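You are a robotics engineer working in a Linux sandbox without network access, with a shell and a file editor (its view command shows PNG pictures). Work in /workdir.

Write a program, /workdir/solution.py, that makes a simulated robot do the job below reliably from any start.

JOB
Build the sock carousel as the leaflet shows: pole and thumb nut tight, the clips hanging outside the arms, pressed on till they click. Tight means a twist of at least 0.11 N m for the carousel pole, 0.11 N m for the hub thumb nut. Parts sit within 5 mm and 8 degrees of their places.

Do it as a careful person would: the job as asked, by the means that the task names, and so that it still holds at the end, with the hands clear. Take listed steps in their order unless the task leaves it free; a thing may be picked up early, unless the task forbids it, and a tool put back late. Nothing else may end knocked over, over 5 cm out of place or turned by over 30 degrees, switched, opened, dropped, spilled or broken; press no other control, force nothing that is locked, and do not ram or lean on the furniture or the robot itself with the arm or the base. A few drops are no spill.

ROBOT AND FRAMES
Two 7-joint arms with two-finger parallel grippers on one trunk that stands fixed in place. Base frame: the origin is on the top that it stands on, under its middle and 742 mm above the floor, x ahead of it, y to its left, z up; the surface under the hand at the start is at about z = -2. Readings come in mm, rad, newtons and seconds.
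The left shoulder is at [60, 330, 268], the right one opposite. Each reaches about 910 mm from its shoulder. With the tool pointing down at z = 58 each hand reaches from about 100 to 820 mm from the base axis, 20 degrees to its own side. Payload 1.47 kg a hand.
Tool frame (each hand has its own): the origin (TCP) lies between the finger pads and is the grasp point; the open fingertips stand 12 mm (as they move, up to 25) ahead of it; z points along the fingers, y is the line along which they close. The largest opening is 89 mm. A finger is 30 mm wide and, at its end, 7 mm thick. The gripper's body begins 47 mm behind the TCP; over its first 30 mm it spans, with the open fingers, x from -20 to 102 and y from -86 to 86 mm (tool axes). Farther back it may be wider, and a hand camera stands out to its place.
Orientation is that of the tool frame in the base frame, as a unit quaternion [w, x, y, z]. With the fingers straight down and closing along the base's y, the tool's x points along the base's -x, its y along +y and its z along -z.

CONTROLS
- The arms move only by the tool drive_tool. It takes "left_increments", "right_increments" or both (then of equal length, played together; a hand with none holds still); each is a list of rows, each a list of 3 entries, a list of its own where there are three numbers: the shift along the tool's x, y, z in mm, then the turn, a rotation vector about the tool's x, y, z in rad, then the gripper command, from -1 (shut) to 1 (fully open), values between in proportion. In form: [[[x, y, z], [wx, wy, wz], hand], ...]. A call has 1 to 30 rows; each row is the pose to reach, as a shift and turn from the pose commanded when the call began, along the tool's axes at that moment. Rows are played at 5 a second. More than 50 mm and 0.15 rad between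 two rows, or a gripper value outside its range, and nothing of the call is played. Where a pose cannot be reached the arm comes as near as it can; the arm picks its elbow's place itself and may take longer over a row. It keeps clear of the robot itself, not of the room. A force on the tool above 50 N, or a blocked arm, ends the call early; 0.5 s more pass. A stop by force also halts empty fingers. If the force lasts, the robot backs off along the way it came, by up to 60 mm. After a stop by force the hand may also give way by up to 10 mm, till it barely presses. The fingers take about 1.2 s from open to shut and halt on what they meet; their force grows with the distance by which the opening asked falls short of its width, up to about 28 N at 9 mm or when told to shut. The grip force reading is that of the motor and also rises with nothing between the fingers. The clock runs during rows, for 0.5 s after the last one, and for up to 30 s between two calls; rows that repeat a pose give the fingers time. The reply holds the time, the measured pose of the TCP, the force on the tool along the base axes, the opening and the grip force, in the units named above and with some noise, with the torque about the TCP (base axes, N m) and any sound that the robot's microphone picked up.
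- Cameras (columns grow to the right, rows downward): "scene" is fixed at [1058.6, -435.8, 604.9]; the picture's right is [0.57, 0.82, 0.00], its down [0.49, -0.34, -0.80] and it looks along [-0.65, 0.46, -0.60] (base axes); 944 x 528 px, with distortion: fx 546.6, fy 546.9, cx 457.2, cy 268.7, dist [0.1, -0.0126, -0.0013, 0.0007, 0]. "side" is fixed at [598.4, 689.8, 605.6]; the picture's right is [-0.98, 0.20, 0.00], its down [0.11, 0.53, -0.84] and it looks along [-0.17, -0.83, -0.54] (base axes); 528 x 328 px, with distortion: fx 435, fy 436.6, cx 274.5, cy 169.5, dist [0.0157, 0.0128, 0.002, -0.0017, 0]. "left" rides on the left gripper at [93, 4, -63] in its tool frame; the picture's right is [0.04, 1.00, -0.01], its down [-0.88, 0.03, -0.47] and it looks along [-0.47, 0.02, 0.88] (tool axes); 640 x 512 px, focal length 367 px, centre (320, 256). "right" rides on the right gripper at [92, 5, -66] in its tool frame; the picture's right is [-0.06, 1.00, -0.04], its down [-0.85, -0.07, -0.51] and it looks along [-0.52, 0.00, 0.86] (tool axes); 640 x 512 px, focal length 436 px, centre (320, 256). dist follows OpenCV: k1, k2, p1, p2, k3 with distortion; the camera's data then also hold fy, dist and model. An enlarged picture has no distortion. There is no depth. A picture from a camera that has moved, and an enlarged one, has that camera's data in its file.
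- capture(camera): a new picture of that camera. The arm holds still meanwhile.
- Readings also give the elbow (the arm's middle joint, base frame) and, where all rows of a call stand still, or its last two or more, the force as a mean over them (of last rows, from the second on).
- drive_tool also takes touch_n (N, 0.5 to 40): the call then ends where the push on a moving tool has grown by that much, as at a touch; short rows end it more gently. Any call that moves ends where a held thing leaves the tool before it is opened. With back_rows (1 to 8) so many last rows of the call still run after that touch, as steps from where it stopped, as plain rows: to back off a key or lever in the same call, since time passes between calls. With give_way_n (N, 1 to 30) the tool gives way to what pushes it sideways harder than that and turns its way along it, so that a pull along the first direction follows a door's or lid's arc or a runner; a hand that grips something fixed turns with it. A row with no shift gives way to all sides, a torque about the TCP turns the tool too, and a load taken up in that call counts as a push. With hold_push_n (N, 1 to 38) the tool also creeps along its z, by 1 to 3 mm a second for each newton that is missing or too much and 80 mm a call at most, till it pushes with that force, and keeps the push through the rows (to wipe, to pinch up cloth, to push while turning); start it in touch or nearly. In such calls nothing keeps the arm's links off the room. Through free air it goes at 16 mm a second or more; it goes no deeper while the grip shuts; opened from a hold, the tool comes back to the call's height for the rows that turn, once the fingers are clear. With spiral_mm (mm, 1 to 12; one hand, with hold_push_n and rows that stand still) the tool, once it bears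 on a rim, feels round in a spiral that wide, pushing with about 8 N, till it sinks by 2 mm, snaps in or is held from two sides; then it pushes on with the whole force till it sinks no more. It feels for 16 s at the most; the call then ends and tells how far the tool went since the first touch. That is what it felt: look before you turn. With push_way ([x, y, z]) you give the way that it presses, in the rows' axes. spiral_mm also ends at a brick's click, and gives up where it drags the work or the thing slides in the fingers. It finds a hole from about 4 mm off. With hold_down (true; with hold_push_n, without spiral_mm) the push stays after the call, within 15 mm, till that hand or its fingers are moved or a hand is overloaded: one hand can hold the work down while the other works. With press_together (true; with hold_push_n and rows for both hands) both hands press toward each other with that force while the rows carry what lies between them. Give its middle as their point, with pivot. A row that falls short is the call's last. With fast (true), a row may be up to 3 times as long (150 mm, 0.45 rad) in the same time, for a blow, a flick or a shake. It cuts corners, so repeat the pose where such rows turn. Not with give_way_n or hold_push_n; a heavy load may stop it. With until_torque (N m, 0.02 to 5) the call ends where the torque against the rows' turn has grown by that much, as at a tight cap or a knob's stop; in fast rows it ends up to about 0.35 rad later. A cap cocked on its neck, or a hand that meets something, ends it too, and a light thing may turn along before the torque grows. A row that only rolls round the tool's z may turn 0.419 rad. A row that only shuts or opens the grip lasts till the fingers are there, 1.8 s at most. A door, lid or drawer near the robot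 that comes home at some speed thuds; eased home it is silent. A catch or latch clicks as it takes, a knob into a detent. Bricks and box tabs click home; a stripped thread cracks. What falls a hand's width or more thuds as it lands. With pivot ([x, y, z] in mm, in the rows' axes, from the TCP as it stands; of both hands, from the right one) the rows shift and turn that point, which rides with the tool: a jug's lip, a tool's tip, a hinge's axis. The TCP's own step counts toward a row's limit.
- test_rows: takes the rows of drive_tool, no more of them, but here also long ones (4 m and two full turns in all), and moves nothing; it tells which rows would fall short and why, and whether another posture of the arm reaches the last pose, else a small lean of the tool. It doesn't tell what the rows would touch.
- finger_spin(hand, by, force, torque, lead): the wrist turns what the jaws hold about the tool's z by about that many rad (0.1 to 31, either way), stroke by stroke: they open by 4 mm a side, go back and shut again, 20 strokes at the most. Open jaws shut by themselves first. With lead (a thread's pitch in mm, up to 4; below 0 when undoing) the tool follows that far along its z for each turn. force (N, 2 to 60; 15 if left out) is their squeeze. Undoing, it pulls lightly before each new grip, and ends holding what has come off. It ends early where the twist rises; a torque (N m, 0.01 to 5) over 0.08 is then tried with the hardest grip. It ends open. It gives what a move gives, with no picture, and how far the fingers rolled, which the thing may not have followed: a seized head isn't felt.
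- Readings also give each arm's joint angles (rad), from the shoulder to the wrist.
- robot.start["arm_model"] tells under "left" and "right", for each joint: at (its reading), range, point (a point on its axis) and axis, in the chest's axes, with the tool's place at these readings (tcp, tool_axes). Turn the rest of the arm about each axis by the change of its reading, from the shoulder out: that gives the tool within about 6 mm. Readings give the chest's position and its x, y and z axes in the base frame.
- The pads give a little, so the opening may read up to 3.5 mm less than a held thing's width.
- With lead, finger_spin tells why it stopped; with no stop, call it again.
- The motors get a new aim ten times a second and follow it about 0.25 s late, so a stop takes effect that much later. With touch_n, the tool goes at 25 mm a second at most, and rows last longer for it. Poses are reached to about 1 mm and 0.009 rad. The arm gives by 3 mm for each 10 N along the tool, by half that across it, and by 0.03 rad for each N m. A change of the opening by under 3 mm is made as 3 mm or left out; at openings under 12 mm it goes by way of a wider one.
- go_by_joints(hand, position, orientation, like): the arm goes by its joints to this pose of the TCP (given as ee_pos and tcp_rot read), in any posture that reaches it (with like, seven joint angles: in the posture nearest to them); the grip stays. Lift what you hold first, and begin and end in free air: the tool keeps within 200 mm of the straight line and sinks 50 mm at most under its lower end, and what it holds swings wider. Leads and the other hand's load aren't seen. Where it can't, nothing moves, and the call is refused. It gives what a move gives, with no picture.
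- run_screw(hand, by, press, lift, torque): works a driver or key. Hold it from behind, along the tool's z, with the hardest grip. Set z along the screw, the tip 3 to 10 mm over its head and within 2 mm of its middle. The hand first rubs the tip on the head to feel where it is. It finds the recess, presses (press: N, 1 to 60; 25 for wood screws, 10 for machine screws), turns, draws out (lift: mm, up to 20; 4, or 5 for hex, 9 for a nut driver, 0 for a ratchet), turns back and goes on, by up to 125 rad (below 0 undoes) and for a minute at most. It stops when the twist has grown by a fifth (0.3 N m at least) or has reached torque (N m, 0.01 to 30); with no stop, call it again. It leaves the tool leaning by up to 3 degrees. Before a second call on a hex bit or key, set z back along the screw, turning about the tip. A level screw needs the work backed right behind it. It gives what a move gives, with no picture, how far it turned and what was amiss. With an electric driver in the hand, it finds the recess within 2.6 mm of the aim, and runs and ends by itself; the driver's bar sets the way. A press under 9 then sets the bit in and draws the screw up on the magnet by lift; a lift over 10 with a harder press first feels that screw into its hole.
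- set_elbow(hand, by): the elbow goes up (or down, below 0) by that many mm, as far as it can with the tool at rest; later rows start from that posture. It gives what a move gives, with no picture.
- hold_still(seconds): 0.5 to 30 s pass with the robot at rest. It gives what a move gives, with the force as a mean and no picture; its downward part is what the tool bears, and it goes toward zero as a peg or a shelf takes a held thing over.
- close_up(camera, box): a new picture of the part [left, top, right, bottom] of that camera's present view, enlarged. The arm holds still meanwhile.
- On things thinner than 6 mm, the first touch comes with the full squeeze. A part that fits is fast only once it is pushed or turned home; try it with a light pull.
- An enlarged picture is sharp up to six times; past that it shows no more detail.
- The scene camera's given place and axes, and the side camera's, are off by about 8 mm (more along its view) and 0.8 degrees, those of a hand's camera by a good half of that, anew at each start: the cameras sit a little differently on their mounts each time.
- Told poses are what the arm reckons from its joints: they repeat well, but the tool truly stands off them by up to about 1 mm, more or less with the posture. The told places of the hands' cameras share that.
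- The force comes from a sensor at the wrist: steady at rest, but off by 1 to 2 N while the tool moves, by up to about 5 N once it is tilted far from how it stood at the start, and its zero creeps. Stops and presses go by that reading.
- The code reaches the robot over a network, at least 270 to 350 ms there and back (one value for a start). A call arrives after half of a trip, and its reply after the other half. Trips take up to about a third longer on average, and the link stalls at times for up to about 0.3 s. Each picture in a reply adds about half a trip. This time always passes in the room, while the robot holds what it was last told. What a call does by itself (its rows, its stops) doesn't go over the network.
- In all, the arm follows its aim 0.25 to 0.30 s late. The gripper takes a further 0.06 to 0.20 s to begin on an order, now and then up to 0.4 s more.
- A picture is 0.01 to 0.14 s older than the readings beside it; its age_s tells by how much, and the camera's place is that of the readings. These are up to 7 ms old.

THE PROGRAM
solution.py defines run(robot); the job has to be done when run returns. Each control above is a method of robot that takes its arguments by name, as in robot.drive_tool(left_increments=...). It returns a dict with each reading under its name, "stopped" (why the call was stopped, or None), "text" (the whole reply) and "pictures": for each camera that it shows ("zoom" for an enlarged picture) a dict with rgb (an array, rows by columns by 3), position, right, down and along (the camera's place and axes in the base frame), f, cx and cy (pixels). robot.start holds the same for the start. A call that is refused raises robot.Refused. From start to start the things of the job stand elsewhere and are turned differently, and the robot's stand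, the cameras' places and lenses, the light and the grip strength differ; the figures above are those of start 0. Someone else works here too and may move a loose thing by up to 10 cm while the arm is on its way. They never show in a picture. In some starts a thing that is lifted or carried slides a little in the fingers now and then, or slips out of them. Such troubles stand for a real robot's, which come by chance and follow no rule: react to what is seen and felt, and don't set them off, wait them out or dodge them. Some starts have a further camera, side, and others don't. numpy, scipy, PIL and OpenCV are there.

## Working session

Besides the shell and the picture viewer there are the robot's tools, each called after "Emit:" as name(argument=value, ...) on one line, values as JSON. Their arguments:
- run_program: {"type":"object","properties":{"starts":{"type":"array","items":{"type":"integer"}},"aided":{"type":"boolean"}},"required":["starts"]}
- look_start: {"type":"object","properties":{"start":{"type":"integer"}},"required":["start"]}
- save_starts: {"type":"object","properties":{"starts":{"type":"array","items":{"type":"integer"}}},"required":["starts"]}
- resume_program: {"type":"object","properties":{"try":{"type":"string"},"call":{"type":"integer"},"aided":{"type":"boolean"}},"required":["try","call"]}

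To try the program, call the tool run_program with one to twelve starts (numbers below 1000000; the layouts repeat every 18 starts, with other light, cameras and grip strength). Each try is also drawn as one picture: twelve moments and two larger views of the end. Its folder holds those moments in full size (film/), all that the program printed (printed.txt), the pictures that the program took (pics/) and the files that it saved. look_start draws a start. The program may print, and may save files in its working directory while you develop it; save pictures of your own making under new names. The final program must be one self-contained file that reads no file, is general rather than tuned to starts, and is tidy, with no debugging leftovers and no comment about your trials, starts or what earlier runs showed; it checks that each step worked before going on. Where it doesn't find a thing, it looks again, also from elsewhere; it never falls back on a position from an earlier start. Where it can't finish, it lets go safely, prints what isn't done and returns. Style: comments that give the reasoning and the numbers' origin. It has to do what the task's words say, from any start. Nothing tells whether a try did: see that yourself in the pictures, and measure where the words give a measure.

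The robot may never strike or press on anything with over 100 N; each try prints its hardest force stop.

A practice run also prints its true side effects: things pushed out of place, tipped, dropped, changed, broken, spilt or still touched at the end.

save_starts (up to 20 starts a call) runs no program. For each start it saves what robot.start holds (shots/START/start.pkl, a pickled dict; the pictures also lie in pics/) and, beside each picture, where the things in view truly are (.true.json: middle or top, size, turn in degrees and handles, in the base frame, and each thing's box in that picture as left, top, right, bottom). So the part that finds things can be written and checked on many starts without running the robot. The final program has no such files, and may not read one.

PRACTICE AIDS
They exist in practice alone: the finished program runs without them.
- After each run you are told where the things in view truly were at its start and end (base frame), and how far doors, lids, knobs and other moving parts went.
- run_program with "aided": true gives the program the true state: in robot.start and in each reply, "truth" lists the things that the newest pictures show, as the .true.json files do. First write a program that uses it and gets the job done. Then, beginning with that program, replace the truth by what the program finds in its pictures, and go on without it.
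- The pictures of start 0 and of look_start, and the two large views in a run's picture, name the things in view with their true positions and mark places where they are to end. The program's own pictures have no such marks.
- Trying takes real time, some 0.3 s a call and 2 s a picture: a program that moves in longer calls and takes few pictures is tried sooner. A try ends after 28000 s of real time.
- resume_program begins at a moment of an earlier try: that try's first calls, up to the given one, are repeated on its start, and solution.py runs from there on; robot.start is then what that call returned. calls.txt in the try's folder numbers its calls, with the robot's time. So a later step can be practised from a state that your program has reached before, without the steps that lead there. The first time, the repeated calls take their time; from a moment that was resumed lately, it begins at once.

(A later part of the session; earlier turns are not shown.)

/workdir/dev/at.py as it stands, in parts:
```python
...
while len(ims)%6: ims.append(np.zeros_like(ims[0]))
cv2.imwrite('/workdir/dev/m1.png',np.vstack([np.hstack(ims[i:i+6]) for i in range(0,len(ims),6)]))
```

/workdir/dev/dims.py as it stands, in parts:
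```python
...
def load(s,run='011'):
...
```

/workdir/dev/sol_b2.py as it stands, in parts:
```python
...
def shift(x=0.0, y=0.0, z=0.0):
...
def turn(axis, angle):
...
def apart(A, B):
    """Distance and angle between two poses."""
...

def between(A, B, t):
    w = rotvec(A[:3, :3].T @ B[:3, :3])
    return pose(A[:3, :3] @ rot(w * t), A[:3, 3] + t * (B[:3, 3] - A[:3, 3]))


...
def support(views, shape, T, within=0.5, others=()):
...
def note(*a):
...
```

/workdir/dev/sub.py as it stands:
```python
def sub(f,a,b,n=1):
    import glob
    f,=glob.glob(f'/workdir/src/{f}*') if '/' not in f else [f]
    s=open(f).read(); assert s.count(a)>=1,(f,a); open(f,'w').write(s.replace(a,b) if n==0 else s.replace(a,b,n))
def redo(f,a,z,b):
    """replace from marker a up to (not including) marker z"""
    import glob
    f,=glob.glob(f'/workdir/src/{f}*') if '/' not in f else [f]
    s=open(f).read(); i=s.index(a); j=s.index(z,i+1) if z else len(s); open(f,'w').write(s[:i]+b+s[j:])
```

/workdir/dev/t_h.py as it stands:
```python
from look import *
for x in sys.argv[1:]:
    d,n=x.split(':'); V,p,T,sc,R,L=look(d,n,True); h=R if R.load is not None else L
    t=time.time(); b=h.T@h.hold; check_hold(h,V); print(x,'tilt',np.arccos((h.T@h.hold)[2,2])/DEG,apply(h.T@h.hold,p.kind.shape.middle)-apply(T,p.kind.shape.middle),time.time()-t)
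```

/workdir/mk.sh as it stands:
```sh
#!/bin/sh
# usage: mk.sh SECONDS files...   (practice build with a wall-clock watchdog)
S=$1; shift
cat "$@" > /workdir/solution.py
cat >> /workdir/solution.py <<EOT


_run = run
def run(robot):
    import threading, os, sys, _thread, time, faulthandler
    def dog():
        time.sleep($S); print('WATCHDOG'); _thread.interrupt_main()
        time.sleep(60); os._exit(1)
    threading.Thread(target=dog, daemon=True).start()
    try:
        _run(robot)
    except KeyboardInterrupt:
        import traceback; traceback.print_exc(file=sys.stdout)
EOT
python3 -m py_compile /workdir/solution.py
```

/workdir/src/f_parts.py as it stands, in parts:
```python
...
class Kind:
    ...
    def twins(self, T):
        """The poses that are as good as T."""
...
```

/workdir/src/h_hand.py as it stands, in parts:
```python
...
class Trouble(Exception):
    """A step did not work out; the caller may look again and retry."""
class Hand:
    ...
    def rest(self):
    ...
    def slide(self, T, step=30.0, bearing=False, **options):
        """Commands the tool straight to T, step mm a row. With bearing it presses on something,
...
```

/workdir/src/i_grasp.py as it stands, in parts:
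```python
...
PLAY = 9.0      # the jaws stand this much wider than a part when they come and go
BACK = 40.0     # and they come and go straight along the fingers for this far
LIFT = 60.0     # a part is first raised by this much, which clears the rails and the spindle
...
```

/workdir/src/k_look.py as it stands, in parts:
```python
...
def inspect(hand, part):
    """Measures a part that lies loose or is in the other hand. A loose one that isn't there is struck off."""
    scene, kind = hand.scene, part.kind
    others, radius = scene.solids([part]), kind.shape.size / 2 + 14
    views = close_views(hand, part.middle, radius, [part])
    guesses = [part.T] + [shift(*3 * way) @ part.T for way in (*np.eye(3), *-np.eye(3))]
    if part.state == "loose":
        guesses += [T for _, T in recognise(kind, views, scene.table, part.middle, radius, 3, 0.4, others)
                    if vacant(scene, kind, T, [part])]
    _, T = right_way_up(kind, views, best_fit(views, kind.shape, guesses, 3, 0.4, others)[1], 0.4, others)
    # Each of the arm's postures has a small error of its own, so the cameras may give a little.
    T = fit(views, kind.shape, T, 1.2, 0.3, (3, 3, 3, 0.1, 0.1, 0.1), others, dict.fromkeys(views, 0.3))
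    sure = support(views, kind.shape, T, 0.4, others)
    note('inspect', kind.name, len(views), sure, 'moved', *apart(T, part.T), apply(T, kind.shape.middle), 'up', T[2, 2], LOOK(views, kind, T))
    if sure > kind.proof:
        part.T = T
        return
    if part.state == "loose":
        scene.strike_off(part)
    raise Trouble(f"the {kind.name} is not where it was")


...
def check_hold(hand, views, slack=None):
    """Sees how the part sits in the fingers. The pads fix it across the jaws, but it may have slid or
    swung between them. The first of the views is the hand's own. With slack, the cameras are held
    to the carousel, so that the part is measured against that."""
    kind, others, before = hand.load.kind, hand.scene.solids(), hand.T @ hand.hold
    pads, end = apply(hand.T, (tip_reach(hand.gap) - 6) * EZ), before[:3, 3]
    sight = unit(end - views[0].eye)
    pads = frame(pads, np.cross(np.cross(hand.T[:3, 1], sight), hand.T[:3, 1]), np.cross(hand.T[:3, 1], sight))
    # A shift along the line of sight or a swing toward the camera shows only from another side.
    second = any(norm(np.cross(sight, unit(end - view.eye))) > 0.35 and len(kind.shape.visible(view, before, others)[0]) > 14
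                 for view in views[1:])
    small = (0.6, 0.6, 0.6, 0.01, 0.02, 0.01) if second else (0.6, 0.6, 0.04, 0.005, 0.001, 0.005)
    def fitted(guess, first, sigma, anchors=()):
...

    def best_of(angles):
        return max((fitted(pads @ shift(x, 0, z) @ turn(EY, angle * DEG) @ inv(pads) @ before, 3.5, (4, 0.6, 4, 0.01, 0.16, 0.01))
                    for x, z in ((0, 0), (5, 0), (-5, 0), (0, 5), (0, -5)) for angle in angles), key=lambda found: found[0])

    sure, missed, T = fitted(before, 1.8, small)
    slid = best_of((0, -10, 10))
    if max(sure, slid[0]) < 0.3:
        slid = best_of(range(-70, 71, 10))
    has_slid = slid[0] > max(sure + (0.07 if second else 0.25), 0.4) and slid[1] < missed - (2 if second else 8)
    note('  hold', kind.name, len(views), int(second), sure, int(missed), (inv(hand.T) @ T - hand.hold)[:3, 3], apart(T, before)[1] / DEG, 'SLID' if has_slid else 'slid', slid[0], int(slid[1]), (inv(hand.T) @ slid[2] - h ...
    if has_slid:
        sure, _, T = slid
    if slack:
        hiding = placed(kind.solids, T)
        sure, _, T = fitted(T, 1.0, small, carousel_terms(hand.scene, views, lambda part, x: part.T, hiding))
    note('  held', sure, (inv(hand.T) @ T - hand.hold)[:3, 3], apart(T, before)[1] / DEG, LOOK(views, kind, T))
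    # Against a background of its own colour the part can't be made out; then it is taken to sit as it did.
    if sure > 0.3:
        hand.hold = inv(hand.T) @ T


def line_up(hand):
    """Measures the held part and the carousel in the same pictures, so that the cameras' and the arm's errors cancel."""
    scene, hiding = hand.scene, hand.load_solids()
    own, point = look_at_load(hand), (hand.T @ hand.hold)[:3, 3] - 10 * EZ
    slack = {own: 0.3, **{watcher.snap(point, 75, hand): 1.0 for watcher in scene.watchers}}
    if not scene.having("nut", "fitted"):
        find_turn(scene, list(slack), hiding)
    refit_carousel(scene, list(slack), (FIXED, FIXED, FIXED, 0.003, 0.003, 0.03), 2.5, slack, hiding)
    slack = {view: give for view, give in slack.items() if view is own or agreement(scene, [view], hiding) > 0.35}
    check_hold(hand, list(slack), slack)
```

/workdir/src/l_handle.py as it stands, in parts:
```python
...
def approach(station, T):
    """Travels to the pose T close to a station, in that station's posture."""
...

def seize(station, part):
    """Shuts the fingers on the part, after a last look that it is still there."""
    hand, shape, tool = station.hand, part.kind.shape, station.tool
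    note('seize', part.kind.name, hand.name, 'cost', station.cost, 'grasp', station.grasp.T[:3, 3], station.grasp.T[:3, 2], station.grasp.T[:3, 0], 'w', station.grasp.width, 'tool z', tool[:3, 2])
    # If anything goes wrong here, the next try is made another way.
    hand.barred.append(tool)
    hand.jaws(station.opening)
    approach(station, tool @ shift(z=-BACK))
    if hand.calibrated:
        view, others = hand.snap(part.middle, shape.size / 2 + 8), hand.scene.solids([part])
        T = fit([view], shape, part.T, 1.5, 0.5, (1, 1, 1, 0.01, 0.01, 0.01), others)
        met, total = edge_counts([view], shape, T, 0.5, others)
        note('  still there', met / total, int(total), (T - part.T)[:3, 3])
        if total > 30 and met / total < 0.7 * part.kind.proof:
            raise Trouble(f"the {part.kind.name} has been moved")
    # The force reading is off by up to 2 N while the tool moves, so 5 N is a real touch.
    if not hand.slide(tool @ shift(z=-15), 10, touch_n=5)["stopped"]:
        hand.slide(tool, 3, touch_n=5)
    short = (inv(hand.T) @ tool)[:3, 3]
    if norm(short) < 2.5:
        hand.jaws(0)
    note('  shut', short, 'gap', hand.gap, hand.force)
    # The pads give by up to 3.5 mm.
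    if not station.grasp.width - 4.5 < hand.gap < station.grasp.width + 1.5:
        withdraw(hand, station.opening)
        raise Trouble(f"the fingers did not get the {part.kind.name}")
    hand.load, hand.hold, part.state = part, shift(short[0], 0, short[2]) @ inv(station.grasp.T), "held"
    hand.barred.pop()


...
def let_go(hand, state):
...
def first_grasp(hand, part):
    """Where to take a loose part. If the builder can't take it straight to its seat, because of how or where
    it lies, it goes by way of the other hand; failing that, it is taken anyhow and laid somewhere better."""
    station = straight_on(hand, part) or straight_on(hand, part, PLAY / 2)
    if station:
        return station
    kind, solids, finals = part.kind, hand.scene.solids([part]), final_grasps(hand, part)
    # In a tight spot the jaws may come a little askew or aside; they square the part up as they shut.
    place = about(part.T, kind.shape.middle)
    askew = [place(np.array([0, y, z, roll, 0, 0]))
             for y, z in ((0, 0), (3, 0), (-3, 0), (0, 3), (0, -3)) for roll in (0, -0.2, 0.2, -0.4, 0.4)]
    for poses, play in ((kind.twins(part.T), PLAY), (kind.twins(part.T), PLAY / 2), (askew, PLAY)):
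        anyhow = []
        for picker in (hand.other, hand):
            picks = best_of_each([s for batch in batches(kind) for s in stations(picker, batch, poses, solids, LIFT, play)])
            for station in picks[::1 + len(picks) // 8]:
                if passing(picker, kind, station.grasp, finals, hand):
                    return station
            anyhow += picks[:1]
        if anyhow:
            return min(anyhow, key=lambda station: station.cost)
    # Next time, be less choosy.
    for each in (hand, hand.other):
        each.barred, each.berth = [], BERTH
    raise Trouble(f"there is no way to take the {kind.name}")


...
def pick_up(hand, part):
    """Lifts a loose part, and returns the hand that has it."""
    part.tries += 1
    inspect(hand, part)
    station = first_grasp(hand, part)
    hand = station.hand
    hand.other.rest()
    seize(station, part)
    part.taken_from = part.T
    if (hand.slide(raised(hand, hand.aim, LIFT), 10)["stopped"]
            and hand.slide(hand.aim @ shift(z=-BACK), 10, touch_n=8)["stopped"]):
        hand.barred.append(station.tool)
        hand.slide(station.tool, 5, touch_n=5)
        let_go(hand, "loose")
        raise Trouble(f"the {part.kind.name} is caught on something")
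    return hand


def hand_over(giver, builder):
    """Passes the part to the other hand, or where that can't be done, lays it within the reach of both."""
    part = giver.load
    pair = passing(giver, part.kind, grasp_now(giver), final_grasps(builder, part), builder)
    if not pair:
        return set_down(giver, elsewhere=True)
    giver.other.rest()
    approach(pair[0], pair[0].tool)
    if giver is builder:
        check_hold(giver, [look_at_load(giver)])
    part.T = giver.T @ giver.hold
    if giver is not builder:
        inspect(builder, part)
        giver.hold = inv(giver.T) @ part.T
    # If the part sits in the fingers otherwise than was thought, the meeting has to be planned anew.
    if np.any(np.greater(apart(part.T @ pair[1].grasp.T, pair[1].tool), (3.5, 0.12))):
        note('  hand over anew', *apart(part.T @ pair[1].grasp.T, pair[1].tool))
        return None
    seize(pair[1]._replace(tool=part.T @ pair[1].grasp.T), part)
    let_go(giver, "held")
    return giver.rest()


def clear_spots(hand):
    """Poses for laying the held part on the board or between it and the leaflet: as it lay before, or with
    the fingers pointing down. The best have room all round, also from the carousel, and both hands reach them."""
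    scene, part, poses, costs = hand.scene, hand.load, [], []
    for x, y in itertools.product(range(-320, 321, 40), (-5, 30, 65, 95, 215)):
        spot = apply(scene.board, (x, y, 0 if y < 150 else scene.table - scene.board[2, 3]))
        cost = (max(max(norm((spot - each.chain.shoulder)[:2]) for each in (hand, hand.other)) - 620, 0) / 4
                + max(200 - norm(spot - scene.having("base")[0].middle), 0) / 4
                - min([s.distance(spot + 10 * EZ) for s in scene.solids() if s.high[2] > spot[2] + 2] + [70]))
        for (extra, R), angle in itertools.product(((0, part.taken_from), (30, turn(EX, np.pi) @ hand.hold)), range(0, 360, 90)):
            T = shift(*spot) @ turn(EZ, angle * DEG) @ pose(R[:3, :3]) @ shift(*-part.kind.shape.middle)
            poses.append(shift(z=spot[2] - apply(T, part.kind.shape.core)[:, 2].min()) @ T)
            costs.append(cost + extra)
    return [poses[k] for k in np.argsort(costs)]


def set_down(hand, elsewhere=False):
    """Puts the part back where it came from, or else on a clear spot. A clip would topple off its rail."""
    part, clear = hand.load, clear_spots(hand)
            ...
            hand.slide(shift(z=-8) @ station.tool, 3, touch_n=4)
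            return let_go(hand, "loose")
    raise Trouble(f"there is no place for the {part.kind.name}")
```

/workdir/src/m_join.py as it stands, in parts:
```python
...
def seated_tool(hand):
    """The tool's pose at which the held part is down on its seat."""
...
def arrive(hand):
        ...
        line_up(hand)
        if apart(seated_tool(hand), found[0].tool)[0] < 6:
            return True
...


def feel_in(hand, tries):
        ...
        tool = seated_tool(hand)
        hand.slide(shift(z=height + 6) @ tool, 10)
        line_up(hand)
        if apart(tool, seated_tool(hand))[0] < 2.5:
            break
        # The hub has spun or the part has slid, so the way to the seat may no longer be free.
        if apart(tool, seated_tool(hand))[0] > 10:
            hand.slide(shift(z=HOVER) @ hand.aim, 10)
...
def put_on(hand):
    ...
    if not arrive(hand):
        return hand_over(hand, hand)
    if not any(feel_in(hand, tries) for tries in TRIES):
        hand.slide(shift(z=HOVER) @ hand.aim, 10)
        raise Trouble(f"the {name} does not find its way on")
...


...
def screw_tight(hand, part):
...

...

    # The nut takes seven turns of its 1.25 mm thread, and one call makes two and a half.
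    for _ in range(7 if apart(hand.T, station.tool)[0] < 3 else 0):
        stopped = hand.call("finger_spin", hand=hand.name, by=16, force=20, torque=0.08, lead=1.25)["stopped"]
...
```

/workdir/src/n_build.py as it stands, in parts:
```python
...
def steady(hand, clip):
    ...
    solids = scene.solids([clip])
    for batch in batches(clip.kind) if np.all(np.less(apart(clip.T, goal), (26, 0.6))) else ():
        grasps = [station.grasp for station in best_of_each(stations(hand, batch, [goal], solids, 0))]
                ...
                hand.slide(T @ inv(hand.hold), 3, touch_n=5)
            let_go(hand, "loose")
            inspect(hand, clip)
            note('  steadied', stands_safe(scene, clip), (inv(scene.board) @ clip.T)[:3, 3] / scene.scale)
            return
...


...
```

```bash
cd /workdir && cat > /tmp/ed3.py <<'EOF'
import sys; sys.path.insert(0,'/workdir/dev')
from sub import *
sub('a_geom','''def between(A, B, t):''','''def near(A, B, distance, angle):
    return np.less(apart(A, B), (distance, angle)).all()


def between(A, B, t):''')
sub('m_join','if apart(seated_tool(hand), found[0].tool)[0] < 6:','if near(seated_tool(hand), found[0].tool, 6, 0.15):')
sub('m_join','if apart(tool, seated_tool(hand))[0] < 2.5:','if near(tool, seated_tool(hand), 2.5, 0.1):')
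sub('m_join','if apart(tool, seated_tool(hand))[0] > 10:','if not near(tool, seated_tool(hand), 10, 0.2):')
sub('m_join','range(7 if apart(hand.T, station.tool)[0] < 3 else 0)','range(7 if near(hand.T, station.tool, 3, 0.1) else 0)')
sub('n_build','np.all(np.less(apart(clip.T, goal), (26, 0.6)))','near(clip.T, goal, 26, 0.6)')
redo('l_handle','    # If the part sits in the fingers otherwise','def clear_spots','''    # If the part sits in the fingers otherwise than was thought, the meeting is planned anew in the next step.
    note('  meeting', *apart(part.T @ take.grasp.T, take.tool))
    if near(part.T @ take.grasp.T, take.tool, 3.5, 0.12):
        seize(take._replace(tool=part.T @ take.grasp.T), part)
        let_go(giver, "held")
        giver.rest()


''')
sub('l_handle','''        return set_down(giver, elsewhere=True)
    giver.other.rest()
    approach(pair[0], pair[0].tool)
''','''        set_down(giver, elsewhere=True)
        return
    give, take = pair
    giver.other.rest()
    approach(give, give.tool)
''')
sub('l_handle','''            return let_go(hand, "loose")
''','''            let_go(hand, "loose")
            return
''')
sub('m_join','''        return hand_over(hand, hand)
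''','''        hand_over(hand, hand)
        return
''')
sub('l_handle','''    for poses, play in ((kind.twins(part.T), PLAY), (kind.twins(part.T), PLAY / 2), (askew, PLAY)):
''','''    # At the end of its reach the hand can't turn to suit a part. Wide open, it can still fetch it in by its corners.
    yawed = [shift(*part.middle) @ turn(EZ, angle) @ shift(*-part.middle) @ part.T for angle in (-0.6, -0.3, 0.3, 0.6)]
    for poses, play in ((kind.twins(part.T), PLAY), (kind.twins(part.T), PLAY / 2), (askew, PLAY), (yawed, WIDE)):
''')
sub('i_grasp','''BACK = 40.0 ''','''WIDE = 50.0     # or this much, where they can't come square to it
BACK = 40.0 ''')
sub('i_grasp','''# and they come and go straight''','''# they come and go straight''')
sub('l_handle','''    # The pads give by up to 3.5 mm.
    if not station.grasp.width - 4.5 < hand.gap < station.grasp.width + 1.5:''','''    # The pads give by up to 3.5 mm. Over its corners a part is up to half as wide again.
    widest = station.grasp.width * (1.5 if by_corners(station) else 1) + 1.5
    if not station.grasp.width - 4.5 < hand.gap < widest:''')
sub('l_handle','''def seize(station, part):''','''def by_corners(station):
    return station.opening > station.grasp.width + 2 * PLAY


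def seize(station, part):''')
sub('l_handle','''    """Lifts a loose part, and returns the hand that has it."""''','''    """Lifts a loose part, with either hand."""''')
sub('l_handle','''is caught on something")
    return hand
''','''is caught on something")
    if by_corners(station):
        set_down(hand, elsewhere=True)
''')
sub('l_handle','for angle in (-0.6, -0.3, 0.3, 0.6)]','''
             for angle in (-0.6, -0.3, 0.3, 0.6) if not kind.round]''')
sub('l_handle','@ part.T \n','@ part.T\n')
EOF
./py /tmp/ed3.py; grep -n "\bnear\b" src/*_*.py | grep -v "near(" | cut -c1-150; grep -n "pick_up(" src/*.py; sed -n 1,200p dev/mock.py
```

```text
src/a_geom.py:60:    """The pose at p with this z axis and its x axis as near to x as can be."""
src/b_solids.py:88:        near = np.flatnonzero(((low < s.high) & (high > s.low)).all(1))
src/b_solids.py:89:        if len(near):
src/b_solids.py:90:            least[near] = np.minimum(least[near], (s.distance(centre[near]) - radius[near]).min(1))
src/c_kin.py:142:        """How poor a posture is: near a stop, elbow swung out, elbow or wrist nearly straight."""
src/e_fit.py:161:    """The pose near T, up to about first mm off, at which the shape fits the views."""
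src/f_parts.py:79:        come from above, and lie near the line along which the part is pushed home."""
src/j_survey.py:63:            near = nearest_views(views, spot[:3, 3], 6)
src/j_survey.py:65:            if score > 0.3 and mean_likeness(near, colour, face) > 0.25:
src/j_survey.py:67:                sure, T = best_fit(near, kind.shape, guesses, 3.5 + min(size) / 12, within, others)
src/j_survey.py:70:                    sure, T = max((sure, T), best_fit(near, kind.shape, guesses, 2, within, others), key=lambda result: result[0])
src/j_survey.py:72:                    sure, T = right_way_up(kind, near, T, within, others)
src/j_survey.py:78:    """The poses near the point, turned any way at all, that put most of the shape on its colour.
src/j_survey.py:103:        near = nearest_views(views, point, 6)
src/j_survey.py:104:        if mean_likeness(near, shape.colour, point[None]) > 0.4:
src/j_survey.py:105:            _, T = best_fit(near, shape, colour_guesses(shape, near, point), 3.5, 0.5, others)
src/j_survey.py:106:            found.append(right_way_up(kind, near, T, 0.5, others))
src/j_survey.py:111:    """How sure one picture is of such a part near the point, and its pose there. Before
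src/k_look.py:58:    """Three enlarged pictures of a point, from as near as the arm gets."""
src/l_handle.py:141:def pick_up(hand, part):
src/n_build.py:57:                pick_up(hand, far[0])
src/n_build.py:75:        pick_up(hand, next_part(hand, name))
from sv import *
import lib
COL=dict(hub=(240,120,40),cover=(240,110,40),nut=(40,40,42),pole=(170,170,172),arm=(240,240,238),clip=(40,140,130),base=(70,72,76))
def cast(s,eye,D):
    R=s.T[:3,:3].astype('f4'); o=((eye-s.T[:3,3])@R).astype('f4'); d=D@R; d[np.abs(d)<1e-7]=1e-7; h=(s.half-.15*s.fillet).astype('f4')
    a,b=(-h-o)/d,(h-o)/d; lo=np.minimum(a,b); t=lo.max(-1); t1=np.maximum(a,b).min(-1); n=-np.sign(d)*(lo==t[...,None])
    if s.round:
        qa=(d[...,:2]**2).sum(-1); qb=d[...,:2]@o[:2]; r=np.sqrt(np.maximum(qb**2-qa*(o[:2]@o[:2]-h[0]**2),0)); tc=(-qb-r)/qa; t1=np.minimum(t1,(-qb+r)/qa)
        m=tc>t; t=np.maximum(t,tc); n[m]=((o+d*t[...,None])*(1,1,0)/h[0])[m]
    return np.where((t<t1)&(t>0),t,np.inf),n@R.T
def render(T,f,c,size,items):
    u,v=np.meshgrid(np.arange(size[0]),np.arange(size[1])); D=(np.dstack([(u-c[0])/f,(v-c[1])/f,1+0*u])@T[:3,:3].T).astype('f4')
    Z=np.full(u.shape,np.inf,'f4'); I=np.full(u.shape+(3,),140,'f4'); C=np.array(list(itertools.product((-1,1),repeat=3)))
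    for s,col in items:
        p=apply(inv(T)@s.T,C*s.half)
        if p[:,2].max()<5: continue
        px=p[:,:2]/np.maximum(p[:,2:],1)*f+c; (x0,y0),(x1,y1)=np.clip([px.min(0)-1,px.max(0)+2],0,size).astype(int)
        if x1<=x0 or y1<=y0: continue
        A=np.s_[y0:y1,x0:x1]
        if s.hole: I[A][s.distance(T[:3,3]+D[A]*np.minimum(Z[A],1e4)[...,None])<.02]*=.4; continue
        t,n=cast(s,T[:3,3],D[A]); m=t<Z[A]; Z[A][m]=t[m]; I[A][m]=np.outer(.68+.32*n[m]@unit((.3,.4,.85)),col)
    return np.uint8(cv2.GaussianBlur(I,(0,0),.6))
class Mock:
    class Refused(Exception): pass
    def __init__(s,n,events=''):
        s.start=start_of(n%18); tr,w,_=data(n); s.w=w; w.kinds=make_kinds(w.scale); s.ev=events; s.rng=np.random.default_rng(n); s.t=0; s.pics=0; s.calls=0
        w.furniture=placed([x.scaled(w.scale) for x in board_solids()],w.board)+placed([leaflet_solid()],w.leaflet)
        w.parts=[Part(w.kinds['base'],w.base,'fitted')]+[Part(w.kinds[k],T) for k,T in pickle.load(open(f'dev/parts{n}.pkl','rb'))]
        if w.lacks('hub'): w.parts.append(Part(w.kinds['hub'],shift(*[t for t in tr if t['name']=='arm hub'][0]['centre'])@shift(z=-10*w.scale)))
        for t in tr:
            p=min(w.having(NAMES[t['name']]),key=lambda p:norm(p.middle-t['centre'])); R=p.T
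            if t['tilt'] in (0,90): R=frame((0,0,0),EZ if t['tilt']==0 else p.T[:3,2]*(1,1,0),p.T[:3,0])
            p.T=pose(R[:3,:3],t['centre'])@shift(*-p.kind.shape.middle)
        s.H={k:Hand(s,k,w) for k in ('left','right')}; s.H['left'].other=s.H['right']; s.H['right'].other=s.H['left']
        for h in s.H.values(): h.cmd=h.T; h.twist=0
        for p in w.parts: p.h=None
    def reply(s,dt,**k):
        s.t+=dt+.35; s.calls+=1; r=dict(stopped=None,t=s.t); r.update(k)
        if s.calls>4000: raise SystemExit('too many calls')
        for n,h in s.H.items():
            x,y,z,w=Rotation.from_matrix(h.T[:3,:3]).as_quat()
            r.update({n+'_ee_pos':h.T[:3,3].copy(),n+'_tcp_rot':[w,x,y,z],n+'_joint angles':h.q,n+'_finger_gap':h.gap,n+'_contact_force':h.force,n+'_torque':(0,0,h.twist)})
        return r
    def pic(s,h,f,c,v=None):
        w=s.w; T=told=h.T@h.mount; s.pics+=1; s.t+=.5
        if v: told=v.told; T=nudged(told,np.random.default_rng(int(v.f)).normal(0,[6,6,10,.012,.012,.012]))
        it=[(w.furniture[0],(215,180,140))]+[(x,(150,105,75)) for x in w.furniture[1:-1]]+[(w.furniture[-1],(250,250,250))]+[(x,(25,25,25)) for x in h.solids()[:None if v else -2]+h.other.solids()]
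        it+=[(x,np.multiply(COL[p.kind.name],1-.25*(k>0)*(p.kind.name=='base'))) for p in w.parts for k,y in enumerate(p.kind.shape.solids) for x in [y.placed(p.T)]]
        return dict(rgb=render(T,f,c,(v or h).size,it),position=told[:3,3],along=told[:3,2],right=told[:3,0],f=f,cx=c[0],cy=c[1])
    def capture(s,camera): h=s.H[camera]; return dict(pictures={camera:s.pic(h,h.f,h.centre)})
    def close_up(s,camera,box):
        v=None if camera in s.H else View(s.start['pictures'][camera]); h=v or s.H[camera]
        k=h.size[0]/(box[2]-box[0]); return dict(pictures=dict(zoom=s.pic(s.H['left'] if v else h,h.f*k,(h.centre-box[:2])*k,v)))
    def bump(s,h,Q,what):
        w=s.w; skip=[p for p in w.parts if p in (h.load,h.other.load)]; T=h.chain.tcp(Q)
        c=min(room(carried(h.balls(h.gap,True),T),w.solids(skip)+h.other.solids()).min(),h.clearance(Q,w.solids(skip),other=h.other.chain.balls(h.other.q),at_work=True).min())
        if what=='go' and h.load: c=min(c,room(carried(h.load.kind.balls,T@h.hold),w.solids(skip)).min())
        if c<-.7: note('!!BUMP',what,c,h.T[:3,3])
    def go_by_joints(s,hand,position,orientation,like):
        h=s.H[hand]; q=np.array(like); s.bump(h,np.linspace(h.q,q,12),'go'); dt=1+np.abs(q-h.q).max(); h.q=q; h.cmd=h.T=h.chain.tcp(q)[0]; h.force=np.zeros(3); p=h.load
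        if p:
            assert p.h is None,'carried while on seat'
            if 's' in s.ev and s.rng.random()<.15:
                P=shift(z=18); h.hold=P@shift(*s.rng.normal(0,2,3)*(1,0,1))@turn(EY,s.rng.normal(0,.08))@inv(P)@h.hold; note('!!slide')
            p.T=h.T@h.hold
            if 'd' in s.ev and s.rng.random()<.06:
                note('!!drop'); h.load=None; h.gap=0; T=s.w.board@shift(*s.rng.uniform((120,10),(300,50)))@turn(EZ,s.rng.uniform(0,6))@turn(EX,np.pi/2*(p.kind.name in('arm','clip','pole')))@shift(*-p.kind.shape.middle)
                p.T=shift(z=s.w.board[2,3]-min(x.low[2] for x in placed(p.kind.solids,T)))@T
            if 't' in s.ev and p.kind.name=='arm' and s.rng.random()<.25:
                hub=s.w.having('hub')[0]; a=s.rng.choice([8,-20,60,-62,130]); S=shift(*hub.middle)@turn(EZ,a*DEG)@shift(*-hub.middle); note('!!turn',a)
                for x in s.w.built():
                    if x.kind.name in('hub','arm'): x.T=S@x.T
        elif 'm' in s.ev:
            for p in s.w.parts[1:]:
                if p.h is None and p is not h.other.load and norm(p.middle-h.T[:3,3])<70 and p.kind.round and p.kind.name!='pole' and s.rng.random()<.4:
                    note('!!moved'); p.T=shift(*(apply(s.w.board,(*s.rng.uniform((-90,95),(90,115)),0))-p.middle)[:2])@p.T
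        return s.reply(dt)
    def seat(s,p): return p.parent.T@p.seat
    def shut(s,h,g):
        if h.load:
            if g<h.gap+1: return
            p=h.load; h.load=None; h.twist=0
            if p.h is not None:
                if p.kind.name!='arm': p.h=min(p.h,p.rest)
                p.T=shift(z=p.h)@(frame(s.seat(p)[:3,3],EZ,p.T[:3,0]) if p.kind.round else s.seat(p)); p.state='fitted'
            elif p is not h.other.load and p.middle[2]>s.w.table+60: note('!!LET GO IN THE AIR'); p.T=shift(z=-900)@p.T
        elif g<h.gap:
            P=np.array(list(itertools.product(np.linspace(-14,14,15),np.arange(-h.gap/2,h.gap/2,.25),tip_reach(h.gap)-np.linspace(0,30,16))))
            for p in s.w.parts[1:]:
                if norm(p.middle-h.T[:3,3])<130:
                    y=P[np.min([x.distance(apply(h.T,P)) for x in p.solids()],0)<0,1]
                    if len(y):
                        h.load=p; h.hold=inv(h.T)@p.T; g=np.ptp(y)-.7
                        if p.h is None: h.hold=shift(y=-(y.min()+y.max())/2)@h.hold; p.T=h.T@h.hold
                        else: p.state='loose'
                        break
        h.gap=g
    def drive_tool(s,touch_n=None,**k):
        (n,rows),=k.items(); h=s.H[n[:-11]]; w=s.w; out={}; last=(np.zeros(3),np.zeros(3)); assert 0<len(rows)<=30
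        for d,r,g in rows: assert norm(np.array(d)-last[0])<=50 and norm(np.array(r)-last[1])<=.15,'row too long'; last=d,r
        old=h.T; h.cmd=h.cmd@pose(rot(r),d); T=shift(*s.rng.normal(0,.2,3))@h.cmd; p=h.load; F=0
        def yielding(p,H):
            nonlocal out
            if p.kind.name=='arm': p.h=max(0,min(p.h,H+min(18,1.3*(14-p.h))/1.5,max(H,14))); return p.h
            if p.kind.name=='clip' and p.rest and (p.rest-H)*1.5>p.click: p.rest=0; out['heard']='snap'
            p.h=max(H,p.rest); return p.h
        if p and p is not h.other.load:
            X=T@h.hold; j=JOINTS[p.kind.name]; e=j.entry*w.scale; dz=0
            if p.h is None:
                seats,G=free_seats(w,p.kind); i=min(range(len(G)),key=lambda i:norm((G[i]-X)[:3,3]),default=None)
                if i is not None and norm((G[i]-X)[:2,3])<8 and (X-G[i])[2,3]<e:
                    if norm((G[i]-X)[:2,3])<.8*j.capture: p.parent,p.seat=seats[i]; p.h=e; p.rest=dict(pole=3.5,nut=8.7,clip=1).get(p.kind.name,0); p.click=s.rng.uniform(15,33)
                    else: dz=e-(X-G[i])[2,3]
                elif T[2,3]<old[2,3]-3: dz=max(0,w.board[2,3]-apply(X,p.kind.shape.core)[:,2].min())
            if p.h is not None:
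                H=(X-s.seat(p))[2,3]
                if H>e: p.h=None
                else: dz=max(0,yielding(p,H)-H)
                if p.rest==0 and p.kind.name in('pole','nut'): h.twist+=.3*r[2]
            T=shift(z=dz)@T; F=1.5*dz; p.T=T@h.hold
        elif h.gap<1:
            tip=apply(T,(0,0,tip_reach(0)))
            for x in w.parts:
                if x.h is not None and x.kind.name in('arm','clip') and norm((tip-x.T[:3,3])[:2])<9:
                    H=tip[2]-s.seat(x)[2,3]-dict(arm=10,clip=13)[x.kind.name]*w.scale
                    if H<x.h: dz=yielding(x,H)-H; T=shift(z=dz)@T; F=1.5*dz; x.T=shift(z=x.h)@s.seat(x)
        if touch_n and F>touch_n: h.cmd=T; F=0; out['stopped']='touch'
        q=h.q
        for t in (.25,.5,.75,1): (q,),(ok,)=h.chain.solve(between(old,T,t),[q],margin=0)
        if not ok: note('!!UNREACHABLE',q)
        h.q,h.T,h.force=q,T,F*EZ; s.shut(h,(g+1)*44.5); s.bump(h,q[None],'drive'); return s.reply(.5+.2*len(rows),**out)
    def finger_spin(s,hand,by,force,torque,lead):
        h=s.H[hand]; s.shut(h,0); p=h.load; d=min(p.rest,by/6.28*lead); p.rest-=d; p.h=p.rest; h.cmd=h.T=shift(z=-d)@h.T; s.shut(h,h.gap+8)
        return s.reply(14*d,stopped=None if p.rest else 'twist')
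def play(n):
    m=Mock(n,''.join(a[1:] for a in sys.argv if a[0]=='+')); log=open(f'dev/mock{n}.txt','w',buffering=1); out=lib.NOTE; t=time.time()
    def w(x,*a):
        x=' '.join((x,)+a); log.write(x+'\n')
        if x.startswith(('!!','Setb','Not f','set down')) or x.startswith('seize') and ' left ' in x: out(x.replace('Setback: ','')[:40 if x[0]!='s' else 19])
    lib.NOTE=lib.print=w; lib.CLOCK=lambda:'%d s'%m.t
    def quick(h):
        DEV.update(hand=h,dir=f'/tmp/mock{n}/',n=0); os.makedirs(DEV['dir'],exist_ok=True); sc=h.scene; sc.__dict__.update({k:v for k,v in m.w.__dict__.items()}); sc.fence=sc.fence+[box((-2000, -650), (-600, 250), (-200, 330)).placed(sc.board)]; h.calibrated=True
        sc.parts=[Part(p.kind,shift(*m.rng.normal(0,1,3)*(1,1,.3))@p.T,p.state) for p in m.w.parts]; h.other.rest(); h.rest()
        sc.watchers=[w for w in (Watcher(m,k) for k in ('scene','side')) if w.whole.px_per_mm(sc.board[:3,3])>.33 and place_watcher(w,h)]; return h
    if 'full' not in sys.argv: lib.survey=quick
    run(m); out('sim %d s, cpu %d s, %d pics, %d calls, H %s'%(m.t,time.time()-t,m.pics,m.calls,[p.kind.name for p in m.w.parts[1:] if p.h!=0]))
if __name__=='__main__': each(play)
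```

```bash
cd /workdir && sed -i 's/\bnear(/close_to(/g' src/a_geom.py src/m_join.py src/n_build.py src/l_handle.py && grep -n "close_to" src/*.py | cut -c1-140 && timeout 570 ./py dev/mock.py 49 40 +sd 2>&1 | tail -40
```

```text
src/a_geom.py:87:def close_to(A, B, distance, angle):
src/l_handle.py:178:    if close_to(part.T @ take.grasp.T, take.tool, 3.5, 0.12):
src/m_join.py:67:        if close_to(seated_tool(hand), found[0].tool, 6, 0.15):
src/m_join.py:81:        if close_to(tool, seated_tool(hand), 2.5, 0.1):
src/m_join.py:84:        if not close_to(tool, seated_tool(hand), 10, 0.2):
src/m_join.py:200:    for _ in range(7 if close_to(hand.T, station.tool, 3, 0.1) else 0):
src/n_build.py:24:    for batch in batches(clip.kind) if close_to(clip.T, goal, 26, 0.6) else ():
```

```bash
cd /workdir; pgrep -af mock.py; ls -la dev/mock49.txt dev/mock40.txt; for n in 49 40; do echo == $n; grep -n "done\|Setb\|!!\|steadied\|built\|Not f" dev/mock$n.txt | cut -c1-110 | tail -40; done; cat dev/sv.py | tail -25
```

```text
-rw-r--r-- 1 agent agent 33170 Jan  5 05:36 dev/mock40.txt
-rw-r--r-- 1 agent agent 25299 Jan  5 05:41 dev/mock49.txt
== 49
13:  steadied True [329.7 -57.8 43.4]
19:  steadied True [217.7 -58.0 42.9]
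25:!!drop
26:Setback: the nut slipped out of the fingers.
35:!!drop
36:Setback: the pole slipped out of the fingers.
50:!!BUMP go -7.38 [512.1 -299.8 213.6]
149:Setback: the pole does not find its way on.
150:!!BUMP go -7.13 [513.7 -268.2 120.9]
151:!!drop
152:Setback: the pole slipped out of the fingers.
166:!!drop
167:Setback: the pole slipped out of the fingers.
212:== done pole 849 s
263:== done hub 937 s
312:== done arm 1028 s
361:== done arm 1111 s
369:!!slide
412:== done arm 1198 s
420:!!slide
421:!!slide
422:!!slide
441:!!LET GO IN THE AIR
447:!!BUMP drive -0.94 [509.2 -273.7 235.7]
450:!!BUMP drive -1.00 [509.3 -274.2 235.7]
451:Setback: the fingers missed the arm.
455:Setback: the arm is not on its seat.
510:== done arm 1519 s
559:== done arm 1613 s
560:Setback: a missing arm is nowhere to be seen.
567:Setback: a missing arm is nowhere to be seen.
== 40
10:  steadied True [329.6 -58.5 42.6]
47:== done pole 207 s
95:== done hub 290 s
142:== done arm 371 s
189:== done arm 464 s
197:!!slide
198:!!slide
238:== done arm 552 s
246:!!slide
247:!!drop
248:Setback: the arm slipped out of the fingers.
300:== done arm 696 s
346:== done arm 788 s
350:!!slide
401:== done arm 921 s
409:!!slide
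444:== done cover 995 s
488:== done nut 1218 s
496:!!slide
527:== done clip 1279 s
535:!!slide
569:== done clip 1337 s
608:== done clip 1399 s
616:!!slide
648:== done clip 1458 s
690:== done clip 1522 s
698:!!slide
699:!!BUMP go -2.77 [395.3 -355.2 663.3]
734:== done clip 1592 s
760:The carousel is built.
NAMES={'arm hub':'hub','hub cover':'cover','carousel arm':'arm','carousel pole':'pole','hub thumb nut':'nut','sock clip':'clip'}
def data(s):
    tr,B,get=load(s,'024' if s==36 else '025'); fix,scale=pickle.load(open(f'dev/fix{s}.pkl','rb'))
    V=get('survey',fix)+get('over',fix)
    sc=Scene(); sc.scale=scale; sc.board,sc.base,sc.leaflet=B['board'],B['base'],B['leaflet']
    if os.path.exists(f'dev/fx{s}.pkl'):
        sc.board,sc.base,sc.leaflet,sc.table,f=pickle.load(open(f'dev/fx{s}.pkl','rb')); sc.furniture=[Solid(*x) for x in f]
    return tr,sc,V
def ortho(V,T,x,y,z,step=1.):
    X,Y=np.meshgrid(np.arange(*x,step),np.arange(y[1],y[0],-step)); P=apply(T,np.dstack([X,Y,0*X+z])); acc=0;n=0
    for v in V:
        p=v.project(P); w=v.clear_at(p)/norm(P-v.eye)**6*1e15; acc=acc+v.sample(p)*w[...,None]; n=n+w
    return np.uint8(np.clip(acc/np.maximum(n,1e-9)[...,None],0,255))
def each(f,starts=None):
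    import multiprocessing as mp
    starts=starts or [int(a) for a in sys.argv[1:] if a.isdigit()] or ALL
    global _f; _f=f; cv2.setNumThreads(1)
    with mp.get_context('fork').Pool(2) as p: res=p.map(_one,starts,1)
    for s,(o,r) in zip(starts,res): print(s,' | '.join(o))
    return [r for o,r in res]
def _one(s):
    import lib; o=[]; lib.NOTE=o.append
    try: return o,_f(s)
    except Exception:
        import traceback; return o+[traceback.format_exc()[-700:]],None
```

```bash
cd /workdir && sed -n '30,62p' dev/mock49.txt | grep -v "^    \. " | cut -c1-190; echo ...; sed -n '413,456p' dev/mock49.txt | grep -v "^    \. " | cut -c1-190
```

```text
  still there 0.88 83 [-0.0 -0.1 0.1]
  shut [0.4 0.0 0.3] gap 16.3 [0.0 0.0 0.0]
  hold pole 1 0 0.79 9 [-0.1 -0.0 -0.3] 0.00 slid 0.79 9 [-0.2 0.0 -0.6] 0.22
  held 0.79 [-0.1 -0.0 -0.3] 0.00 #11
put pole 0.46 tool z [-0.4 0.9 -0.0] q [-0.3 0.9 0.0 1.5 1.0 2.0 -2.6]
!!drop
Setback: the pole slipped out of the fingers.
  refit [0.0 0.0 0.1] [0.0 0.0 0.0] (0.89 0.88 0.87)
  refit [0.0 -0.0 0.0] [0.0 0.0 0.0] (0.90)
  watcher [-0.3 0.4 -0.6] 0.90 #12
  refit [0.0 0.0 0.0] [0.0 0.0 0.0] (0.89)
  watcher [-0.3 -0.3 -0.5] 0.89 #13
found pole 0.59 [681.9 -173.4 13.1] -0.00
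inspect pole 3 0.61 moved 0.17 0.04 [681.9 -173.4 13.3] up 0.00 #14
seize pole right cost 2.08 grasp [21.8 0.0 66.1] [-1.0 0.0 -0.3] [0.3 0.0 -1.0] w 17.4 tool z [0.1 -0.2 -1.0]
  still there 0.76 57 [-0.1 0.0 -0.2]
  shut [0.1 0.1 -0.1] gap 16.3 [0.0 0.0 0.0]
  hold pole 1 0 0.67 12 [-0.1 -0.1 -0.0] 0.01 slid 0.67 13 [-0.3 -0.0 0.6] 0.05
  held 0.67 [-0.1 -0.1 -0.0] 0.01 #15
put pole 0.38 tool z [-0.0 1.0 -0.3] q [-0.4 0.6 0.1 2.0 1.1 1.5 0.5]
!!BUMP go -7.38 [512.1 -299.8 213.6]
  refit [0.0 -0.0 0.0] [0.0 0.0 0.0] (0.21 0.85 0.82)
  hold pole 3 1 0.78 23 [-0.3 0.1 0.5] 0.16 slid 0.80 20 [-0.3 0.1 0.6] 0.11
  held 0.81 [-0.4 0.1 0.5] 0.15 #16
  refit [-0.0 -0.0 -0.0] [0.0 0.0 0.0] (0.73 0.89 0.88)
  hold pole 3 1 0.80 21 [-0.1 -0.1 -0.0] 0.06 slid 0.80 21 [-0.1 -0.1 -0.0] 0.06
  held 0.80 [-0.1 -0.1 -0.0] 0.05 #17
  try (0 0) H 25.5 of 13.6 [0.0 0.0 3.1] at [-0.1 0.0]
  refit [-0.0 -0.0 -0.0] [0.0 0.0 0.0] (0.73 0.87 0.88)
  hold pole 3 1 0.79 22 [0.0 0.0 -0.0] 0.02 slid 0.79 22 [0.0 0.0 -0.0] 0.02
  held 0.79 [0.0 0.0 -0.0] 0.03 #18
...
inspect arm 3 0.90 moved 0.67 0.00 [278.0 -214.9 24.2] up 1.00 #65
seize arm right cost 1.65 grasp [38.8 0.0 25.7] [0.4 0.0 -0.9] [-0.9 0.0 -0.4] w 11.6 tool z [-0.4 0.1 -0.9]
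  still there 0.87 90 [0.0 -0.1 -0.2]
  shut [0.2 -0.1 0.0] gap 10.6 [0.0 0.0 0.0]
  hold arm 1 0 0.84 11 [0.2 0.1 0.1] 0.05 slid 0.85 10 [0.1 0.1 0.3] 0.13
  held 0.84 [0.2 0.1 0.1] 0.05 #66
put arm 0.24 tool z [-0.0 -0.4 -0.9] q [0.2 0.0 -0.0 2.0 -0.4 1.3 -1.1]
!!slide
!!slide
!!slide
  turn 0.00 8.68
  refit [-0.0 -0.0 -0.0] [-0.1 0.0 -0.1] (0.81 0.81 0.83)
  hold arm 3 1 0.13 165 [0.0 0.1 0.1] 0.46 slid 0.36 96 [-4.8 -0.0 13.9] 20.4
  held 0.13 [0.0 0.1 0.1] 0.54 #67
  turn 0.00 8.68
  refit [-0.0 -0.0 -0.0] [-0.1 -0.0 0.0] (0.78 0.77 0.83)
  hold arm 3 1 0.10 144 [-0.1 0.3 0.2] 0.51 slid 0.34 92 [-1.9 0.1 13.0] 12.2
  held 0.10 [-0.2 0.3 0.2] 0.52 #68
  try (0 0) H -0.42 of 15.4 [0.0 0.0 0.0] at [0.0 -0.0]
  set arm H -0.42 [0.0 0.0 0.0] 
!!LET GO IN THE AIR
!!BUMP drive -0.94 [509.2 -273.7 235.7]
  pressed arm H -10.7 [0.0 0.0 0.0] 
!!BUMP drive -1.00 [509.3 -274.2 235.7]
Setback: the fingers missed the arm.
  turn 0.00 8.68
  refit [0.0 -0.0 -0.0] [0.1 -0.0 0.1] (0.84 0.83 0.83)
  seat arm set 0.08 H -0.23 aside 2.88 angle 4.93 #69
Setback: the arm is not on its seat.
  turn 0.00 8.68
```

```bash
cd /workdir && cat > /tmp/ed4.py <<'EOF'
import sys; sys.path.insert(0,'/workdir/dev')
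from sub import *
redo('k_look','    def best_of(angles):','    has_slid =','''    def best_about(guess, angles):
        return max((fitted(pads @ shift(x, 0, z) @ turn(EY, angle * DEG) @ inv(pads) @ guess, 3.5, (4, 0.6, 4, 0.01, 0.16, 0.01))
                    for x, z in ((0, 0), (5, 0), (-5, 0), (0, 5), (0, -5)) for angle in angles), key=lambda found: found[0])

    sure, missed, T = fitted(before, 1.8, small)
    slid = best_about(before, (0, -10, 10))
    if sure < 0.25 and slid[0] < 0.5:
        slid = best_about(best_about(before, range(-70, 71, 10))[2], (0, -5, 5))
''')
sub('k_look','''    to the carousel, so that the part is measured against that."""''','''    to the carousel, so that the part is measured against that. Returns the pictures' support."""''')
sub('k_look','''        hand.hold = inv(hand.T) @ T
''','''        hand.hold = inv(hand.T) @ T
    return sure
''')
sub('k_look','''    check_hold(hand, list(slack), slack)''','''    return check_hold(hand, list(slack), slack) > 0.14''')
sub('k_look','''    """Measures the held part and the carousel in the same pictures, so that the cameras' and the arm's errors cancel."""''','''    """Measures the held part and the carousel in the same pictures, so that the cameras'
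    and the arm's errors cancel. Tells whether the part showed more than by chance."""''')
sub('m_join','''        hand.slide(shift(z=height + 6) @ tool, 10)
        line_up(hand)
''','''        hand.slide(shift(z=height + 6) @ tool, 10)
        if not line_up(hand):
            hand.slide(shift(z=HOVER) @ hand.aim, 10)
            raise Trouble(f"the {hand.load.kind.name} can't be made out in the fingers")
''')
EOF
./py /tmp/ed4.py; timeout 500 ./py dev/t_h.py m49:67 m49:68 103:91 87:5 87:6 87:7 98:39 98:40 98:86 93:51 95:73 95:77
```

```text
  hold arm 3 1 0.13 165 [0.0 0.1 0.1] 0.47 SLID 0.70 49 [-6.5 0.0 13.9] 12.8
  held 0.70 [-6.5 0.0 13.9] 12.8 
m49:67 tilt 12.777062454103593 [-1.5  -9.86 -0.97] 3.6546170711517334
  hold arm 3 1 0.10 144 [-0.1 0.3 0.2] 0.52 SLID 0.72 37 [-6.5 0.1 14.0] 12.6
  held 0.72 [-6.5 0.1 14.0] 12.6 
m49:68 tilt 12.579918080869712 [-1.31 -9.72 -1.28] 3.919908285140991
  hold clip 2 1 0.04 85 [0.0 0.1 0.0] 0.06 SLID 0.54 35 [4.0 -0.6 -3.1] 51.9
  held 0.54 [4.0 -0.6 -3.1] 51.9 
103:91 tilt 51.00745930795674 [-7.36  7.47 16.59] 3.253077745437622
  hold pole 2 1 0.19 53 [-0.0 -0.0 -0.1] 0.22 SLID 0.46 32 [-1.5 -0.3 -2.1] 2.85
  held 0.46 [-1.5 -0.3 -2.1] 2.85 
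87:5 tilt 2.839659045214829 [-1.67  2.64 -1.64] 2.119089126586914
  hold pole 2 1 0.23 51 [-0.0 -0.2 0.1] 0.06 SLID 0.64 18 [-2.2 -0.8 -3.9] 3.85
  held 0.64 [-2.2 -0.8 -3.9] 3.85 
87:6 tilt 3.8418250867440054 [-1.76  3.19 -2.5 ] 2.304886817932129
  hold pole 2 1 0.20 54 [0.0 -0.0 0.1] 0.08 SLID 0.64 17 [-3.2 -0.7 -4.4] 4.11
  held 0.64 [-3.2 -0.7 -4.4] 4.11 
87:7 tilt 4.043822633875086 [ 0.09 -0.36 -0.22] 2.269665479660034
  hold arm 3 1 0.19 141 [0.1 0.4 0.1] 0.35 SLID 0.51 81 [1.2 0.9 -0.6] 3.44
  held 0.51 [1.2 0.9 -0.6] 3.44 
98:39 tilt 3.4321758032843523 [-1.18 -0.78 -2.27] 3.6546339988708496
  hold arm 3 1 0.22 123 [0.1 -0.1 -0.1] 0.17 SLID 0.51 74 [1.4 0.2 0.3] 2.89
  held 0.51 [1.4 0.2 0.3] 2.89 
98:40 tilt 2.938660972393734 [ 0.18 -0.27  0.2 ] 0.5830729007720947
  hold clip 1 0 0.20 86 [0.2 0.2 0.2] 0.02 slid 0.32 75 [2.7 0.4 0.1] 11.7
  held 0.20 [0.2 0.2 0.2] 0.02 
98:86 tilt 6.521085366715296 [-0.14  0.15  0.16] 1.4967002868652344
  hold arm 1 0 0.10 37 [0.1 -0.0 0.1] 0.01 SLID 0.53 27 [9.4 -0.4 -7.3] 6.83
  held 0.53 [9.4 -0.4 -7.3] 6.83 
93:51 tilt 108.9903814306959 [3.38 0.53 0.42] 0.9256570339202881
  hold arm 1 0 0.03 23 [0.0 0.0 0.0] 0.00 SLID 0.64 8 [2.1 -0.0 2.5] 1.50
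  held 0.64 [2.1 -0.0 2.5] 1.50 
95:73 tilt 111.1808743527245 [ 0. -0.  0.] 0.13283348083496094
  hold arm 1 0 0.20 39 [-0.1 -0.0 -0.1] 0.03 SLID 0.52 22 [-1.4 -0.0 -0.1] 1.78
  held 0.52 [-1.4 -0.0 -0.1] 1.78 
95:77 tilt 134.09976354631044 [ 0.   -0.01 -0.01] 0.16976571083068848
```

```bash
cd /workdir && rm -rf dev/src_bak5 && cp -r src dev/src_bak5 && timeout 400 ./py dev/mock.py 44 2>&1 | tail -5; ./mk.sh 7000 src/*_*.py dev/note.py exp/real.py
```

```text
44 set down nut right  | sim 1577 s, cpu 219 s, 232 pics, 796 calls, H []
```

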